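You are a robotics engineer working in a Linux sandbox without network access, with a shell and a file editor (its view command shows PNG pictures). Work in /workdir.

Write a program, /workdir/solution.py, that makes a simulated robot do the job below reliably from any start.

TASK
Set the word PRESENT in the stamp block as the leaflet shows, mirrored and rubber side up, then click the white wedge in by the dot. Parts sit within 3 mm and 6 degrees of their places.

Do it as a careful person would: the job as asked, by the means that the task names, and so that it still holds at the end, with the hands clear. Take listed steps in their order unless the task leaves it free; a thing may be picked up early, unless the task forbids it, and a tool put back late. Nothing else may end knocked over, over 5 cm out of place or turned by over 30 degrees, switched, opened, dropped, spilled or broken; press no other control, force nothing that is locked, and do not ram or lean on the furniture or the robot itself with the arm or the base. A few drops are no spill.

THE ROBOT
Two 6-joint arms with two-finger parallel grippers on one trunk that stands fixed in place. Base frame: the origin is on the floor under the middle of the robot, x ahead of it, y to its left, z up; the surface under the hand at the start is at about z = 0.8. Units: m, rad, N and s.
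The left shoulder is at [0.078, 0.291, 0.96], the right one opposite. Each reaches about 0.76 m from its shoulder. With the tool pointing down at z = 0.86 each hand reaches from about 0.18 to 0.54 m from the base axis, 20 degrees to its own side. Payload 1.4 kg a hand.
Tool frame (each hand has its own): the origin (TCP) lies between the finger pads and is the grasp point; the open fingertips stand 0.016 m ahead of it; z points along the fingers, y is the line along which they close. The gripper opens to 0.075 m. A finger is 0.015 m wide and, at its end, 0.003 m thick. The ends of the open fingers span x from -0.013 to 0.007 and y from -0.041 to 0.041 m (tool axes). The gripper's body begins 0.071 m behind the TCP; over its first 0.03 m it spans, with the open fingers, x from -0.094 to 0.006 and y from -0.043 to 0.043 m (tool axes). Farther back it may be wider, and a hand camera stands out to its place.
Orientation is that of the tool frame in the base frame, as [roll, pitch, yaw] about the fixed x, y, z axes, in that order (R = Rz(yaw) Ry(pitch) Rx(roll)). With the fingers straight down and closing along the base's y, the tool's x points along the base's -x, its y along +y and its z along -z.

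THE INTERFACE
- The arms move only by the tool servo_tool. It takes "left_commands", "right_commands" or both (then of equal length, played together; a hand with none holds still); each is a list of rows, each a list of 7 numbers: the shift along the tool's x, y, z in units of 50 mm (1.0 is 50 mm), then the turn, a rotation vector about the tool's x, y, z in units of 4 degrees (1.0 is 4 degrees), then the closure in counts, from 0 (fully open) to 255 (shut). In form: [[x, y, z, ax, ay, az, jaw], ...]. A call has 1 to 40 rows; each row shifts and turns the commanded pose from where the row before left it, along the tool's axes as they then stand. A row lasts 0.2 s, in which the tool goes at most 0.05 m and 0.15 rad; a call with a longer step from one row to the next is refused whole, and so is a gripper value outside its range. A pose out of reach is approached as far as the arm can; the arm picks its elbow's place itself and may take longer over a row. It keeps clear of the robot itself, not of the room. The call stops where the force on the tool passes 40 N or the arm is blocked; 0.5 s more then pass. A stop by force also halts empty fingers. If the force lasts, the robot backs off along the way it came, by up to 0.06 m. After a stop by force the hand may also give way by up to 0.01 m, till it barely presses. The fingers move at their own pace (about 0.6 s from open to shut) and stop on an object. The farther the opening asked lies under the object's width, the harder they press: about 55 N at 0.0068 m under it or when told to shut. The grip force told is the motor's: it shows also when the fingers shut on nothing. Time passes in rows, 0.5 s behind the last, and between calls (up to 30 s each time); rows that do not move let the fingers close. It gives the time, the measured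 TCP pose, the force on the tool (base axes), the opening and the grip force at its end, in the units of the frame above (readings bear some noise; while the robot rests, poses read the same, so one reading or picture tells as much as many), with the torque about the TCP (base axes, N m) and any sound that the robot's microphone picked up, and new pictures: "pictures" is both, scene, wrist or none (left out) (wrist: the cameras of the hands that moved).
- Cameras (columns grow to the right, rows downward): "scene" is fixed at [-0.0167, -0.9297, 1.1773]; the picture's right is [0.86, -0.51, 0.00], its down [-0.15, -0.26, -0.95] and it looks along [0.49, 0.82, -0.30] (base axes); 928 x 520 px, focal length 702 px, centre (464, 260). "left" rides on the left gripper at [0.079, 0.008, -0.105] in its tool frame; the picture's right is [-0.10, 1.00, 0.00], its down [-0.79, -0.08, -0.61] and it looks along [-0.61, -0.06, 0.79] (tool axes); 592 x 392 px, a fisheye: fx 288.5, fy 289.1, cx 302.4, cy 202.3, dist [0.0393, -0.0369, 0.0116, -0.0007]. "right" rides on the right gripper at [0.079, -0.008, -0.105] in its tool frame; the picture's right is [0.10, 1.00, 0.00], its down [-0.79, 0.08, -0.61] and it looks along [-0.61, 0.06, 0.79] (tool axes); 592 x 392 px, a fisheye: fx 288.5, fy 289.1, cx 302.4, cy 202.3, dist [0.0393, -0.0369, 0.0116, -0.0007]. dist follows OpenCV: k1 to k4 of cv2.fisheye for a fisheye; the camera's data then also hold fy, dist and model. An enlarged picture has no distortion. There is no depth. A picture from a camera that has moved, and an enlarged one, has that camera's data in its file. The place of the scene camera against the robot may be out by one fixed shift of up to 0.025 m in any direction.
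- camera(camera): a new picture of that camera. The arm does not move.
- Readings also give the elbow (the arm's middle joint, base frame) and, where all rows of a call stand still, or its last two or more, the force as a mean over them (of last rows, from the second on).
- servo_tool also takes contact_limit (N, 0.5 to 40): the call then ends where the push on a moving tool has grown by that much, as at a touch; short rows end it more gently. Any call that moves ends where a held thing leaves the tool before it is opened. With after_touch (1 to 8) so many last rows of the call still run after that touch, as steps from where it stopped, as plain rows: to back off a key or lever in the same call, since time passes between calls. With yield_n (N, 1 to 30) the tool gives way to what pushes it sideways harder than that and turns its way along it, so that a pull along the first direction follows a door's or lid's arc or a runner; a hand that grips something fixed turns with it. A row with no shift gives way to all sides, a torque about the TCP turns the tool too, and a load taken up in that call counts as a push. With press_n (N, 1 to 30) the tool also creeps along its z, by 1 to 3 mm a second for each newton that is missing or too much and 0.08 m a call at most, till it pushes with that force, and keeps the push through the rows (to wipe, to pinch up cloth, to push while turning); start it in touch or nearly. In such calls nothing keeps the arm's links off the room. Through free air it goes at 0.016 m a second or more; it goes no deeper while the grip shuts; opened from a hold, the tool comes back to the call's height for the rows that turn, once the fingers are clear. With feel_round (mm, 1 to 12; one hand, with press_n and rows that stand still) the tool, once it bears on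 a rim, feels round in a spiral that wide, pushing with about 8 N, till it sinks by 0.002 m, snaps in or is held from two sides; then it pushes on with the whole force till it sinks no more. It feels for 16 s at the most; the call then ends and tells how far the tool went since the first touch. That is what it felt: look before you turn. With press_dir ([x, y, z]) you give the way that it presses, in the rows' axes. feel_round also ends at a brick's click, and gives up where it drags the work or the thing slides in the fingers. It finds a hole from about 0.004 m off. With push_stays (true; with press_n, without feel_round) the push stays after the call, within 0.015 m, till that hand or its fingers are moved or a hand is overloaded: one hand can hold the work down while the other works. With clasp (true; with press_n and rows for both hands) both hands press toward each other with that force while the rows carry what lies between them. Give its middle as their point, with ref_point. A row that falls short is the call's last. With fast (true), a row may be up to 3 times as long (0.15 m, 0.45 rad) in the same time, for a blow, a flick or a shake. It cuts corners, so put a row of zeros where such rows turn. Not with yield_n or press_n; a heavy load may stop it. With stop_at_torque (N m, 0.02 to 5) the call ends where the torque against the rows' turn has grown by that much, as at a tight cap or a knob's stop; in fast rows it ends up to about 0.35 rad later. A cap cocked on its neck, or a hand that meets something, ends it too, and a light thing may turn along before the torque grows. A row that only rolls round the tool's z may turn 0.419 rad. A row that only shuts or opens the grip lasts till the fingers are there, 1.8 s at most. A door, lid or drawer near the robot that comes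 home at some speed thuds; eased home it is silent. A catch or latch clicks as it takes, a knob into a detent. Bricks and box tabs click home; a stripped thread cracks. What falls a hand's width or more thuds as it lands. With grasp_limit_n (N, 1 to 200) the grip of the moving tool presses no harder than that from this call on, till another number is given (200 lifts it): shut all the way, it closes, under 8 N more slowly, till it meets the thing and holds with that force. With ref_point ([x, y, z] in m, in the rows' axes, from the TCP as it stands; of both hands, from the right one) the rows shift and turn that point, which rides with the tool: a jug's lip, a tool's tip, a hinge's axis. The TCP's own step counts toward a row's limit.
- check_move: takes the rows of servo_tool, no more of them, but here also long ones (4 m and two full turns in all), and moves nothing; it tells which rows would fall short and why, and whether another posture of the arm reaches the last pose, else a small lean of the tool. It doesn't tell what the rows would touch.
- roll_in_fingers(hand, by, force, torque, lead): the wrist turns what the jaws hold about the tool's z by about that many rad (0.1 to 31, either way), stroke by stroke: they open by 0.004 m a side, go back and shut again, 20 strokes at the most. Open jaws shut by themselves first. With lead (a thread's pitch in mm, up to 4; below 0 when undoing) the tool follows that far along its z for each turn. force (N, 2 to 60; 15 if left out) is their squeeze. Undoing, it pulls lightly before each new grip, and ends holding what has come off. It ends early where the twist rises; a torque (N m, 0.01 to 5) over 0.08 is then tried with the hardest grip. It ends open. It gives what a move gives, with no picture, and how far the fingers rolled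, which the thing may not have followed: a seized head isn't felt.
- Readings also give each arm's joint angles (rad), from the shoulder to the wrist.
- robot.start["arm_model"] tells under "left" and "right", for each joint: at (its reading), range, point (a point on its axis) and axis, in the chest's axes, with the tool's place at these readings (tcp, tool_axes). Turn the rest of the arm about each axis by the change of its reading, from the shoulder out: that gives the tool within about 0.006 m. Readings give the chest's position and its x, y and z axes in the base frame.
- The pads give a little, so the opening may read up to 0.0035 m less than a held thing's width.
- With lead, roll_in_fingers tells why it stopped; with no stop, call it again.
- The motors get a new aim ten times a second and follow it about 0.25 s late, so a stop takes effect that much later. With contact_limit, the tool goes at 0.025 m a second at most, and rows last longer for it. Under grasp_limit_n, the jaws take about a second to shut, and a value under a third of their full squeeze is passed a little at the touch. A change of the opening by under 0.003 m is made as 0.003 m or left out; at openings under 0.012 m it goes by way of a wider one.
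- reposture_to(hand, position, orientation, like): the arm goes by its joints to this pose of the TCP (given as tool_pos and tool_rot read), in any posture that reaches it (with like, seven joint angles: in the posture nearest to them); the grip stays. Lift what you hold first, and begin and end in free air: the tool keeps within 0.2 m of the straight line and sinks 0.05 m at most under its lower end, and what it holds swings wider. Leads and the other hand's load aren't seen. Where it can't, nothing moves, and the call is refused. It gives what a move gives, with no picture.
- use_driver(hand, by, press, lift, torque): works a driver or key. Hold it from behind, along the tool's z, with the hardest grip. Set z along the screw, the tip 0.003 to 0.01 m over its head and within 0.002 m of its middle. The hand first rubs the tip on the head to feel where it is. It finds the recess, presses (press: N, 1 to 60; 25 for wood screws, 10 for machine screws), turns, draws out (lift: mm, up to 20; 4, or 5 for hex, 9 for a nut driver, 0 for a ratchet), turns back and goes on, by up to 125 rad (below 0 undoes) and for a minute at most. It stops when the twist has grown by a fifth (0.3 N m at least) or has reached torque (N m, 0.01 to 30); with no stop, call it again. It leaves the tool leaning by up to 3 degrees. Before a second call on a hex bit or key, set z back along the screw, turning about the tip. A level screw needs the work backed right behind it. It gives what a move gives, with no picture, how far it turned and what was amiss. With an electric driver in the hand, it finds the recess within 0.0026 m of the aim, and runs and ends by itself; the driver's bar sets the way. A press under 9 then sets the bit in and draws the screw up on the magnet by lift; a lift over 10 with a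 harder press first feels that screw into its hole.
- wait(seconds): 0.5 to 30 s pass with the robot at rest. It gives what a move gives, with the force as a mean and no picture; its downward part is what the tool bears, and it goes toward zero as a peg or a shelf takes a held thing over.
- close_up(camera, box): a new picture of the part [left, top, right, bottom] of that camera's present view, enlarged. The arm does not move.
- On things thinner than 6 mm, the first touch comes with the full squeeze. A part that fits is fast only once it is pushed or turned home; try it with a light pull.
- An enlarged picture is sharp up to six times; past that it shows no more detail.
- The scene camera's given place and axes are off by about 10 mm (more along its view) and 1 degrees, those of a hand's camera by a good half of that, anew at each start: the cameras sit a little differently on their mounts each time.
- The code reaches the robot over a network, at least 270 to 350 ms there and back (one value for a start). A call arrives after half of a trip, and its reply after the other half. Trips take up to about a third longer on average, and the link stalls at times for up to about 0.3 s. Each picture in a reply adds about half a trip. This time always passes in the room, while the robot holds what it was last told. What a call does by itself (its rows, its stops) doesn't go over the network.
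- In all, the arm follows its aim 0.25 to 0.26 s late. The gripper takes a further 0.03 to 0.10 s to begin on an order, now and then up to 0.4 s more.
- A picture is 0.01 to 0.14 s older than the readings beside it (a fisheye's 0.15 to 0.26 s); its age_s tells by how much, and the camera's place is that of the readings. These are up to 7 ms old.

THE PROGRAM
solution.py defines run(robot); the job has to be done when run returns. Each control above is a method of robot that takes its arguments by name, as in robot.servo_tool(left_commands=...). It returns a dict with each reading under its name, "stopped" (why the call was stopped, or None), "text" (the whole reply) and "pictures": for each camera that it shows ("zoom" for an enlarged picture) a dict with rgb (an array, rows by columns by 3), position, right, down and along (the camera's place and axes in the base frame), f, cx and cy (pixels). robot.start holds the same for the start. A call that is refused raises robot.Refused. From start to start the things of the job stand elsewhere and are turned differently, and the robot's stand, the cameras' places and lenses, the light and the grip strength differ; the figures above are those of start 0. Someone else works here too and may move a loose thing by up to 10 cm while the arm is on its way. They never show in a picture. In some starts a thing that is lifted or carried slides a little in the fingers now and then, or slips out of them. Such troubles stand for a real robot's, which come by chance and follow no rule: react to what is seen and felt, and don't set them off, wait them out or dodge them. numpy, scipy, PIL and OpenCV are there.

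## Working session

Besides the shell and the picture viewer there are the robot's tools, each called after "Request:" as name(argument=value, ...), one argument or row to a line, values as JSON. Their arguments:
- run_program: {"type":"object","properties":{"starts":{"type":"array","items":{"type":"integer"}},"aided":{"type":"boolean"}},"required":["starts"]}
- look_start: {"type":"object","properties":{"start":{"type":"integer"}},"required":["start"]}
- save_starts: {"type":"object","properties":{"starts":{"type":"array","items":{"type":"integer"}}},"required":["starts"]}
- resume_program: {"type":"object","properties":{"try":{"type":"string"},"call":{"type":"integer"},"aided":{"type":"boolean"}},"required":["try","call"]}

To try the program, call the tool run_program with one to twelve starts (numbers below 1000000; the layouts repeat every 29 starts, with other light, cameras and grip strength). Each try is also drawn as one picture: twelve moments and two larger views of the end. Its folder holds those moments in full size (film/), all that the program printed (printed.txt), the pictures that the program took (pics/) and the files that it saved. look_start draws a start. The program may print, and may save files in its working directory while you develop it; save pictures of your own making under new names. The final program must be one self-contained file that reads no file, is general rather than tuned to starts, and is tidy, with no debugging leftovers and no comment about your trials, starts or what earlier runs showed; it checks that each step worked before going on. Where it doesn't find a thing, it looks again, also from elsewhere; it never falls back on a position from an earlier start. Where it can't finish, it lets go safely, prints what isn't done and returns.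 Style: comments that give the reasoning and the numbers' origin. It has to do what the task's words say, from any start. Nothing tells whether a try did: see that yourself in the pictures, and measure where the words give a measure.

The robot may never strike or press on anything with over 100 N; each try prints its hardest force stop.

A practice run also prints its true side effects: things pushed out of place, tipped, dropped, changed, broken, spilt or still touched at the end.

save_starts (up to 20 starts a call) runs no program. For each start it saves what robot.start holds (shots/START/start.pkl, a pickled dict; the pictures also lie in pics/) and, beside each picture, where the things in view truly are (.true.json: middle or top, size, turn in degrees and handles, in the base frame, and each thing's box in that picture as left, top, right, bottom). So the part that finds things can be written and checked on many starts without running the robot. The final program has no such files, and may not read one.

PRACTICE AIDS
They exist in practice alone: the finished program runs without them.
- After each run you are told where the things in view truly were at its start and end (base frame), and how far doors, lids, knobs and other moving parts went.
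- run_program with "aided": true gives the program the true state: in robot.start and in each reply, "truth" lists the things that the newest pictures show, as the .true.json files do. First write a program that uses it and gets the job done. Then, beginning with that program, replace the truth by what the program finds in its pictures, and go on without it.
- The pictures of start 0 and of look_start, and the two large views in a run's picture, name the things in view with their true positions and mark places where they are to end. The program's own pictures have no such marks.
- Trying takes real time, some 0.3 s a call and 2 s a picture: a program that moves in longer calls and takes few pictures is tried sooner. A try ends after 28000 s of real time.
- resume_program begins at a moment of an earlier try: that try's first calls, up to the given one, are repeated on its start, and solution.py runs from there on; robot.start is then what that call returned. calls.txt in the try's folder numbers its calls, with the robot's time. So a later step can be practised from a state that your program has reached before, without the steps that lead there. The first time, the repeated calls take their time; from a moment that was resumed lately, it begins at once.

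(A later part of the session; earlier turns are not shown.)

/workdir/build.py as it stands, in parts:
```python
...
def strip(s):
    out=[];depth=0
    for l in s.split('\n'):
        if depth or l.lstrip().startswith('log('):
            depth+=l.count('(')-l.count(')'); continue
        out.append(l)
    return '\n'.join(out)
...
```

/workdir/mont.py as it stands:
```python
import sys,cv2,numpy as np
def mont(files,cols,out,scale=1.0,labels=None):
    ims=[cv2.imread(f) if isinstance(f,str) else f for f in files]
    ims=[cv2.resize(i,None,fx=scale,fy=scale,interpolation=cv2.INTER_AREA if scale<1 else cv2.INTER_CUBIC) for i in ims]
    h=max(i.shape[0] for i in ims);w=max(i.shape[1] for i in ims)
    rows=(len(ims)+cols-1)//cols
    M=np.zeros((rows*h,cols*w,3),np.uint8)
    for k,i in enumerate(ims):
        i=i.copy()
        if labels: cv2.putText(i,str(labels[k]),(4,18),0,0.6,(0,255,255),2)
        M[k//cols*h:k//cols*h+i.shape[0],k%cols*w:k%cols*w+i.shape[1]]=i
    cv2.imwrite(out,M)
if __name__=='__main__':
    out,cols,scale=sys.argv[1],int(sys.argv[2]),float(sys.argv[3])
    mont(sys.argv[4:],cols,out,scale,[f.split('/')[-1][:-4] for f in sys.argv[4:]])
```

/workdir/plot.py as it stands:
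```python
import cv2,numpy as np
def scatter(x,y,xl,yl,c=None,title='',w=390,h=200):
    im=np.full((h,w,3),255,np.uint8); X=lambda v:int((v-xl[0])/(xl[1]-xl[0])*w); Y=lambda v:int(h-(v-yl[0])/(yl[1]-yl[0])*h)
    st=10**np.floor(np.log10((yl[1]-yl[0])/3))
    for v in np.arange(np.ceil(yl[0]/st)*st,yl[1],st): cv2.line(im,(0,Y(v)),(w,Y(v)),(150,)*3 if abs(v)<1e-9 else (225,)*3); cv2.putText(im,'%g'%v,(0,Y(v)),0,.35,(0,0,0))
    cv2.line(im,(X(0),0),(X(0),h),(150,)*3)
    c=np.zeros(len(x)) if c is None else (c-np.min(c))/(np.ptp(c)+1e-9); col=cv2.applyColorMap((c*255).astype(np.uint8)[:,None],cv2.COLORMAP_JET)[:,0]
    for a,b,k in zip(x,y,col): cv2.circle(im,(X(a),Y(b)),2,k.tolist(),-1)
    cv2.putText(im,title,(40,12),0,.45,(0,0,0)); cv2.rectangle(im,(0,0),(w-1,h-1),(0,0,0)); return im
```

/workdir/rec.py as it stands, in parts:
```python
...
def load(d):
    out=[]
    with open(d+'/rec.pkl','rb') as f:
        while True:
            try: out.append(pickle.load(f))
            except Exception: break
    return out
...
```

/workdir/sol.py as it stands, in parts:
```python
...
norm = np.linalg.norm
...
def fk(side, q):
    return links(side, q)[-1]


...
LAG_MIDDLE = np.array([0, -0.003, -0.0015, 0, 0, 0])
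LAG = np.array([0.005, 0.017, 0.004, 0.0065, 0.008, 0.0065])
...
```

```bash
cd /workdir && cat > w8.py <<'E'
import pickle,glob,numpy as np
from sol import *
np.set_printoptions(precision=1,suppress=True,linewidth=200)
for f in sorted(glob.glob('/tmp/moves_010*')):
  A=pickle.load(open(f,'rb'))
  for side in ('left','right'):
    M=[m for m in A if m['side']==side and m['step'] and not m['o'] and 'insert' not in m['fr'][-3:] and 'set_jaw' not in m['fr'] and m['q'][2]>.8 and (m['n']<290 or '21' not in f)]
    if len(M)<15: continue
    row=[]
    for j in range(6):
        d=np.array([m['cmds'][-1][j]-(m['cmds'][-4][j] if len(m['cmds'])>3 else m['c0'][j]) for m in M]); dq=np.array([m['q'][j]-m['q0'][j] for m in M])
        lag=np.array([m['cmds'][-1][j]-m['q'][j] for m in M])*1e3
        p,n=(d>.01)&(dq>.01),(d<-.01)&(dq<-.01)
        a,b=(np.median(lag[k]) if k.sum()>2 else np.nan for k in(p,n)); row.append('%5.1f±%4.1f(%3.1f)'%((a+b)/2,(a-b)/2,np.median(np.abs(np.r_[lag[p]-a,lag[n]-b]))*1.5))
    print(f[-11:-4],side[0],len(M),*row)
E
python3 w8.py; python3 mont.py m1.png 6 0.9 runs/010_start5/dbg/{0309,0315,0320,0325,0047,0091}.jpg runs/010_start1/dbg/{0306,0368,0375}.jpg runs/010_start21/dbg/01{20,30,40}.jpg
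```

```text
_start0 r 34   nan± nan(nan)  -2.9±17.4(3.4)   1.7± 8.1(5.3)  -0.1± 7.0(2.5)  -1.2±10.0(1.4)  -2.9± 5.9(1.9)
_start1 r 90  -0.8± 4.7(3.3)  -2.7±16.4(5.1)   2.1± 8.4(6.3)  -2.8± 8.0(6.6)  -0.3±10.7(2.3)   0.0± 7.1(4.0)
start12 l 89   0.7± 4.0(1.8)  -1.9±15.8(4.3)  -2.3± 8.8(6.2)  -0.4± 9.6(4.7)  -0.5± 8.7(3.8)   0.9± 8.9(3.3)
start12 r 40   1.2± 5.6(3.1)  -1.3±11.5(5.0)  -1.5±10.7(3.8)   0.4±12.8(5.6)  -0.6±11.2(1.8)   2.4± 7.3(5.5)
start18 r 17   nan± nan(nan)   nan± nan(nan)  -9.7±10.4(2.2)   4.9± 8.3(3.6)   nan± nan(nan)   nan± nan(nan)
_start2 l 17   2.8± 6.6(2.8)   4.6±10.3(7.5)  -6.3± 8.4(12.1)   4.4± 7.8(5.7)  -1.9± 6.5(3.2)   nan± nan(nan)
_start2 r 168   0.2± 5.4(3.5)   3.4±15.4(6.2)  -2.7± 8.9(8.2)  -5.8±11.8(7.6)   1.1±10.2(3.0)  -0.4± 5.5(4.4)
start20 l 23   1.2± 4.8(2.7)  -0.1±12.1(5.7)  -1.5± 9.7(4.8)  -0.8± 9.7(4.6)  -0.6±10.1(0.9)   2.4± 5.5(2.1)
start20 r 62  -0.8± 3.7(2.4)  -0.8±14.7(2.9)  -3.1± 8.7(5.4)   0.1±10.1(3.8)  -0.2±10.3(0.9)  -1.1± 6.7(3.4)
start21 r 83  -0.8± 3.4(1.9)  -2.1±15.8(3.8)   3.1± 9.7(6.0)  -3.5± 7.2(4.0)   0.2± 8.1(2.2)  -1.6± 7.0(2.7)
_start5 r 168  -0.6± 3.7(3.5)  -6.6±14.5(5.9)   5.7± 8.8(7.8)  -3.4±10.0(5.6)  -0.6±10.0(2.5)  -0.7± 5.9(3.7)
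```

View /workdir/m1.png

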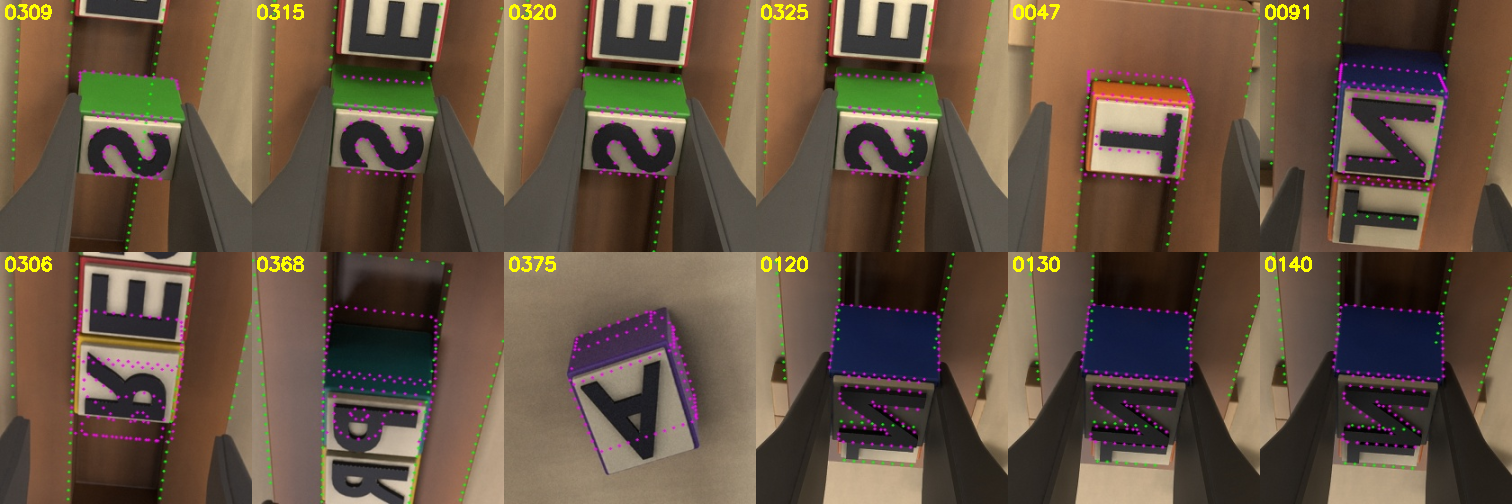

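```bash
cd /workdir && cat > w9.py <<'E'
import pickle,glob,numpy as np
from sol import *
np.set_printoptions(precision=2,suppress=True,linewidth=200)
D=[]
for f in sorted(glob.glob('/tmp/moves_010*')):
  A=pickle.load(open(f,'rb'))
  for side in ('left','right'): D.append([m for m in A if m['side']==side and m['step'] and not m['o'] and (m['n']<290 or '21' not in f)])
def ev(half,mid0,gain,cart=0):
    E=[]
    for M in D:
        mid=mid0.copy(); b=np.zeros(6)
        for m in M:
            q=m['q0'].copy(); side=m['side']
            for c in m['cmds']: q=np.clip(q,c-mid-half,c-mid+half)
            free=('insert' not in m['fr'] or (m['tool'][2,3]>0.0275)) and 'put_down' not in m['fr']
            P,Q=fk(side,q),fk(side,m['q']); e=np.r_[Q[:3,3]-P[:3,3],Rotation.from_matrix(Q[:3,:3]@P[:3,:3].T).as_rotvec()]
            if not free or norm(e[:3])>.008: continue
            if 'straight' in m['fr'] or 'settle' in m['fr']: E.append(e-b)
            mid+=gain*(q-m['q']).clip(-.015,.015); b+=cart*(e-b)
    E=np.array(E)*1e3; return len(E),np.sqrt((E**2).mean(0)),E.mean(0)
print('old',ev(LAG,LAG_MIDDLE,0))
H=np.array([4.5,15.3,9,9.5,10,6.8])/1e3; M0=np.array([0,-2,0,0,0,0])/1e3
for g in (0,.1,.2,.35,.5,.7,1): print(g,ev(H,M0,g))
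for g in (.2,.4,.7): print('cart',g,ev(H,M0,0,g))
for k in range(6):
  for s in(.8,1.2): h=H.copy(); h[k]*=s; print(k,s,ev(h,M0,.35)[1])
E
python3 w9.py
```

```text
old (483, array([1.62, 1.11, 2.39, 3.53, 5.36, 2.47]), array([ 0.54,  0.28,  1.07, -0.02, -0.28,  0.08]))
0 (491, array([1.35, 1.04, 2.33, 3.69, 5.68, 2.43]), array([-0.2 ,  0.12,  0.04, -0.57,  1.99,  0.09]))
0.1 (495, array([1.03, 0.87, 2.21, 3.39, 4.94, 2.35]), array([-0.13, -0.01,  0.04, -0.13,  0.66,  0.02]))
0.2 (497, array([1.04, 0.86, 2.25, 3.37, 5.02, 2.39]), array([-0.09,  0.  ,  0.03, -0.07,  0.58,  0.03]))
0.35 (499, array([1.06, 0.87, 2.33, 3.39, 5.16, 2.44]), array([-0.06,  0.02,  0.07, -0.  ,  0.4 ,  0.03]))
0.5 (500, array([1.09, 0.87, 2.4 , 3.48, 5.35, 2.49]), array([-0.05,  0.02,  0.05,  0.01,  0.37,  0.03]))
0.7 (494, array([1.12, 0.9 , 2.39, 3.6 , 5.52, 2.6 ]), array([-0.05,  0.02,  0.03,  0.01,  0.29,  0.03]))
1 (496, array([1.15, 0.96, 2.48, 3.9 , 5.61, 2.77]), array([-0.02,  0.02,  0.05,  0.02,  0.04,  0.03]))
cart 0.2 (491, array([1.07, 0.96, 2.3 , 3.68, 5.34, 2.55]), array([-0.09, -0.02,  0.03, -0.14,  0.58,  0.09]))
cart 0.4 (491, array([1.1 , 1.  , 2.34, 3.8 , 5.43, 2.77]), array([-0.07, -0.  ,  0.02, -0.05,  0.47,  0.14]))
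cart 0.7 (491, array([1.19, 1.09, 2.46, 4.03, 5.7 , 3.16]), array([-0.05,  0.02,  0.01,  0.08,  0.26,  0.15]))
0 0.8 [1.06 0.87 2.33 3.39 5.16 2.44]
0 1.2 [1.07 0.89 2.33 3.39 5.16 2.49]
1 0.8 [1.02 0.86 2.51 3.68 5.51 2.45]
1 1.2 [1.1  0.88 2.25 3.43 5.31 2.45]
2 0.8 [1.08 0.88 2.28 3.47 5.14 2.44]
2 1.2 [1.15 0.9  2.37 3.45 5.42 2.45]
3 0.8 [1.1  0.88 2.35 3.42 5.34 2.44]
3 1.2 [1.09 0.89 2.35 3.49 5.23 2.44]
4 0.8 [1.06 0.87 2.33 3.33 5.16 2.44]
4 1.2 [1.06 0.88 2.33 3.53 5.2  2.46]
5 0.8 [1.06 0.87 2.33 3.42 5.14 2.43]
5 1.2 [1.06 0.87 2.33 3.38 5.19 2.59]
```

```bash
cd /workdir && cat > w10.py <<'E'
import pickle,glob,numpy as np,cv2
from sol import *
from plot import scatter
D=[]
for f in sorted(glob.glob('/tmp/moves_010*')):
  A=pickle.load(open(f,'rb'))
  for side in ('left','right'): D.append([m for m in A if m['side']==side and m['step'] and not m['o'] and (m['n']<290 or '21' not in f)])
half=np.array([4.5,16.3,9,9.5,10,6.8])/1e3; R=[]
for M in D:
    mid=np.array([0,-2,0,0,0,0])/1e3
    for m in M:
        q=m['q0'].copy(); side=m['side']
        for c in m['cmds']: q=np.clip(q,c-mid-half,c-mid+half)
        free=('insert' not in m['fr'] or (m['tool'][2,3]>0.0275)) and 'put_down' not in m['fr']
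        P,Q,P0=fk(side,q),fk(side,m['q']),fk(side,m['q0']); e=Q[:3,3]-P[:3,3]
        if not free or norm(e)>.012: continue
        R.append(np.r_[(P-P0)[:3,3],e,q-m['q0'],m['q']-q,len(m['cmds']),'set_jaw' in m['fr'],m['q'][2]])
        mid+=.15*(q-m['q']).clip(-.015,.015)
R=np.array(R); c=np.minimum(R[:,18],5); a=lambda v:np.arcsinh(v/.002)
ims=[scatter(a(R[:,k]),R[:,3+k]*1e3,(-5,5),(-9,9),c,'xyz'[k],520,300) for k in range(3)]
im2=[scatter(a(R[:,6+k]),R[:,12+k]*1e3,(-7,7),(-25,25),c,'j%d'%k,520,300) for k in (1,2,3)]
cv2.imwrite('m1.png',np.vstack([np.hstack(ims),np.hstack(im2)]))
j=R[:,19]>0; print('jaw',j.sum(),R[j,3:6].std(0)*1e3,R[j,3:6].mean(0)*1e3)
E
python3 w10.py
```

```text
jaw 107 [0.835 0.544 1.204] [-0.271 -0.019 -0.075]
```

View /workdir/m1.png

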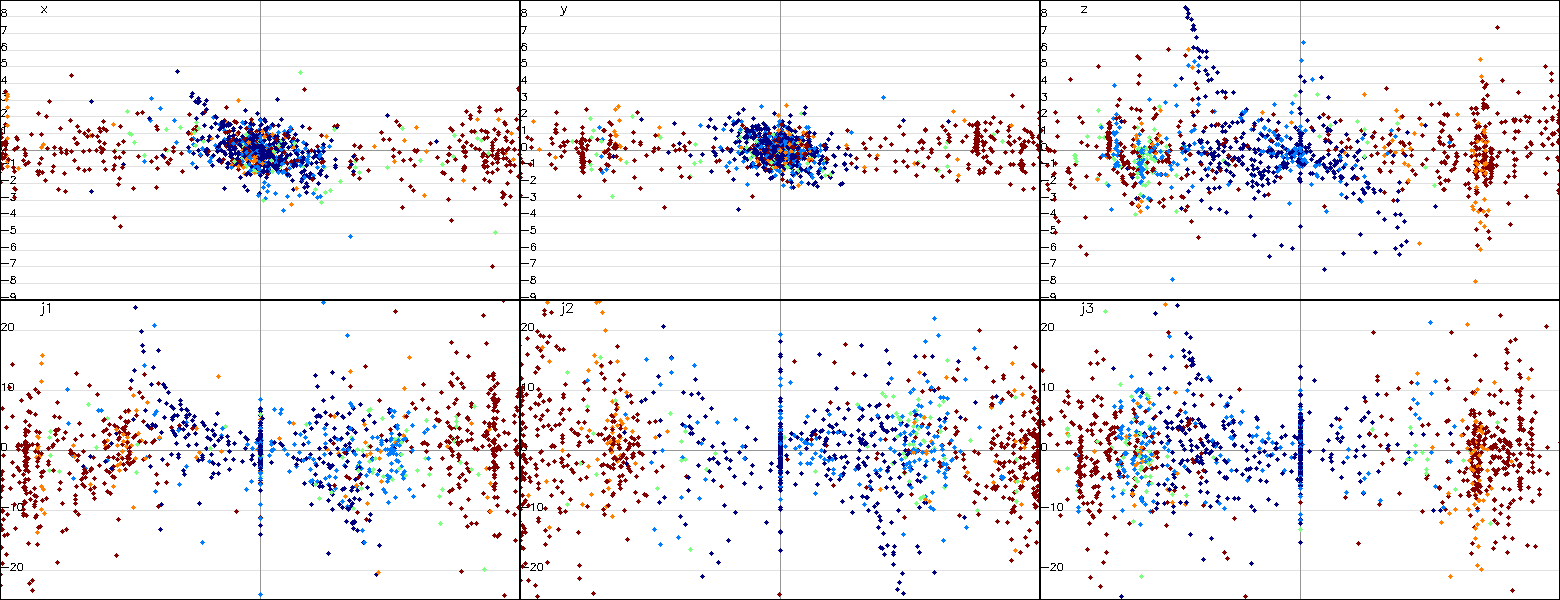

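```bash
cd /workdir && cat cases.py u8.py; grep -h " load " runs/010_start*/log.txt | python3 -c "
import sys,re,numpy as np
R=[]
for l in sys.stdin:
    m=re.match(r'\[(\d+) \d+\] load (\w+) (\S+) \[(.*?)\] (\S+) ',l); d=np.array(m[4].split(),float); R.append((float(m[3]),np.linalg.norm(d),abs(float(m[5]))))
    if R[-1][1]>1.6 or R[-1][2]>35 or R[-1][0]<.6: print(l[:135].strip())
print(len(R),np.percentile(R,[5,50,95],axis=0))"
```

```text
import pickle,rec,numpy as np,os,data
import sol
from sol import *
PARTS={c:Part(n,c,w) for n,c,w in WORD+SPARES}
def cases(run,kinds=None):
    d='/workdir/runs/'+run; L=rec.load(d); f=open(d+('/dbg2' if os.path.exists(d+'/dbg2') else '/dbg')+'/cases.pkl','rb'); B=data.block(int(run.split('start')[1]))
    while True:
        try: c=pickle.load(f)
        except EOFError: return
        for k in range(c['n'],max(0,c['n']-3),-1):
            bl=[t for t in L[k][2].get('truth',[]) if t['name']=='stamp block']
            if bl: B=np.array(bl[0]['centre'])+[0,0,.012]; break
        if kinds and c['kind'] not in kinds: continue
        r=rec.decode(L[c['n']][2]); V=View(list(r['pictures'].values())[0],c['pose'],c['fingers']); V.board_colour=c['board']
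        tt=[t for t in r.get('truth',[]) if t['name'].startswith(c['colour']+' letter' if c['colour'] else 'locking')]
        tt=[dict(t,c=np.array(t['centre'])-B) for t in tt]; c['truth']=min(tt,key=lambda t:norm(t['c']-c['T'][:3,3]),default=None)
        c['view']=V; c['part']=PARTS[c['colour']]; c['run']=run; yield c
from cases import *
from devlog import describe
from u1 import draw
from mont import mont
import sys,time
rng=np.random.default_rng(0)
NP=pickle.load(open('np_%s.pkl'%sys.argv[1],'rb')); ims=[];lab=[]; first=None
for c in cases(sys.argv[1]):
    V,part,tool=c['view'],c['part'],c['tool']
    D=NP[c['n']-1]@inv(V.pose); V.pose=NP[c['n']-1]; tool=D@tool; c['T']=D@c['T']
    if c['kind']=='check_place':
        h=inv(tool)@c['T']; h[1,3]=0; k=np.abs(h[1,:3]).argmax(); sq=twist(np.r_[0,0,0,np.cross(h[:3,k]*np.sign(h[1,k]),(0,1,0))]); h[:3,:3]=sq[:3,:3]@h[:3,:3]; held=h; print(); continue
    if c['kind']!='check_load' or not c['truth']: continue
    if c['n']>int(sys.argv[3]): break
    if c['n']<int(sys.argv[2]): continue
    solids=c['solids'] if sys.argv[1].endswith('4') else FIXTURE.solids
    t0=time.time(); sc,new=locate_held(V,part,tool,held,solids); t0=time.time()-t0; T=tool@new
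    p=twist((rng.uniform(-.004,.004),0,rng.uniform(-.004,.004),0,0,0))@new@pose(new[:3,:3].T@rot(1,rng.uniform(-.4,.4))@new[:3,:3]); sc2,n2=locate_held(V,part,tool,p,solids)
    print(c['n'],c['side'][0],part.name,'%.2f'%sc,(untwist(new@inv(held))*1e3).round(1)[[4]],((new-held)[:3,3]*1e3).round(1),'err',((T[:3,3]-c['truth']['c'])*1e3).round(1),'%.1f'%(np.degrees(np.arccos(T[2,2]))-c['truth']['tilt']),'| %.2f %.1f'%(sc2,difference(part,n2,new)*1e3),'%.2fs'%t0)
    held=new
    ims.append(draw(V,part,T,px=250)); lab.append(c['n'])
mont(ims[::max(1,len(ims)//24)][:24],6,'m1.png',1,lab[::max(1,len(ims)//24)])
[192 305] load S 0.78 [ 1.6  0.4 -2.3] -24.0 (-154.6 -270.3 11.8) yaw 126 tilt 1 ERR [-0.6 -2.3  0.8] dyaw -0 ttilt 0
[195 314] load S 0.86 [ 1.3 -0.1 -0.5] 95.0 (-2.3 0.5 32.5) yaw -90 tilt 5 ERR [-0.3 -0.5  0.5] dyaw 0 ttilt 2
[442 646] load wedge 0.74 [0.1 0.4 0.4] 101.0 (-106.9 -82.6 11.3) yaw 121 tilt 84 ERR [ 1.1 -1.6 -0.7] dyaw -112 ttilt 90
[111 159] load N 0.84 [-0.6  0.4 -1.8] 20.0 (-109.7 -167.1 14.8) yaw -151 tilt 2 ERR [0.3 0.9 0.8] dyaw -0 ttilt 1
[221 315] load E 0.76 [ 0.3  0.2 -1.6] -62.0 (-0.4 -16.3 17.0) yaw -90 tilt 4 ERR [0.6 0.7 1. ] dyaw 0 ttilt 2
[58 89] load T 0.87 [1.5 0.1 0.6] 17.0 (-99.6 -120.4 14.6) yaw -0 tilt 1 ERR [ 1.4  0.6 -0.4] dyaw -0 ttilt 1
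[397 687] load N 0.83 [2.4 0.5 0.9] 19.0 (-114.2 -193.2 19.3) yaw 120 tilt 90 ERR [-0.2 -0.2  0.3] dyaw -180 ttilt 89
[34 54] load T 0.75 [1.9 0.2 0.4] 15.0 (-8.8 -173.1 15.4) yaw -27 tilt 1 ERR [ 0.2 -0.1 -0.6] dyaw -0 ttilt 0
[95 148] load N 0.86 [-0.5 -0.  -4.7] -8.0 (87.2 -260.5 6.3) yaw 20 tilt 90 ERR [ 1.2 -0.5  2.3] dyaw -0 ttilt 90
[116 181] load N 0.81 [ 1.7  0.  -0.5] 165.0 (-112.1 -128.7 14.7) yaw -150 tilt 100 ERR [-1.1  0.3 -0.3] dyaw -180 ttilt 90
[176 263] load E 0.85 [-1.7  0.4  0. ] 29.0 (-127.7 -57.5 15.2) yaw 36 tilt 2 ERR [0.3 0.5 0.2] dyaw 0 ttilt 1
[179 270] load E 0.85 [0.3 0.  2.3] -9.0 (-108.3 -130.8 7.6) yaw -89 tilt 1 ERR [-0.3 -1.8 -0.4] dyaw -0 ttilt 2
[125 161] load N 0.83 [ 0.8  0.  -1.6] -11.0 (1.6 33.1 13.2) yaw 90 tilt 1 ERR [-0.4  0.1  1.2] dyaw -180 ttilt 2
[315 453] load S 0.70 [-1.9  0.1  0. ] -146.0 (-0.1 -2.0 13.6) yaw -90 tilt 8 ERR [-0.1 -3.  -0.4] dyaw 0 ttilt 0
[320 458] load S 0.73 [0.3 0.  0.5] 48.0 (-0.0 0.1 15.2) yaw -90 tilt 3 ERR [-0.  -1.9 -0.8] dyaw 0 ttilt 8
[333 470] load S 0.67 [-1.8 -0.  -0.9] -195.0 (0.5 -1.9 7.6) yaw -90 tilt 11 ERR [ 0.5 -3.9 -0.4] dyaw 0 ttilt 5
[366 510] load E 0.72 [-1.2  0.1  0.9] -48.0 (1.0 -17.3 5.2) yaw -90 tilt 3 ERR [ 0.  -2.3 -1.8] dyaw -0 ttilt 0
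256 [[ 0.6975    0.        0.      ]
 [ 0.82      0.1       2.      ]
 [ 0.87      1.561704 21.5     ]]
```

```bash
cd /workdir && ls && wc -l src/*.py
```

```text
__pycache__
build.py
cases.py
collect.py
core.py
data.py
dev.py
devlog.py
fits.pkl
getpic.py
gp.py
k2.py
kin.py
lg.sh
m1.png
m2.png
m3.png
mem.txt
mont.py
mounts.pkl
np_009_start4.pkl
np_009_start9.pkl
pics
places_009_start4.pkl
places_009_start9.pkl
plot.py
r4.txt
r9.txt
rec.py
replay.py
runs
shots
sol.py
sol_009.py
sol_010.py
solution.py
src
start0
state.py
t1.py
t10.py
t11.py
t2.py
t3.py
t4.py
t5.py
t6.py
t6b.py
t6b.txt
t7.py
t8.py
t9.py
tab.py
tops.pkl
u1.py
u2.py
u3.py
u4.py
u5.py
u6.py
u7.py
u8.py
u9.py
v1.py
v2.py
v3.py
v4.py
vis.py
w1.py
w10.py
w2.py
w3.py
w4.py
w5.py
w6.py
w7.py
w8.py
w9.py
   114 src/0_head.py
    75 src/1_arm.py
   157 src/2_things.py
   150 src/3_view.py
   237 src/4_find.py
   170 src/5_scene.py
    68 src/6_room.py
   272 src/7_hand.py
   164 src/8_plan.py
   513 src/9_job.py
  1920 total
```

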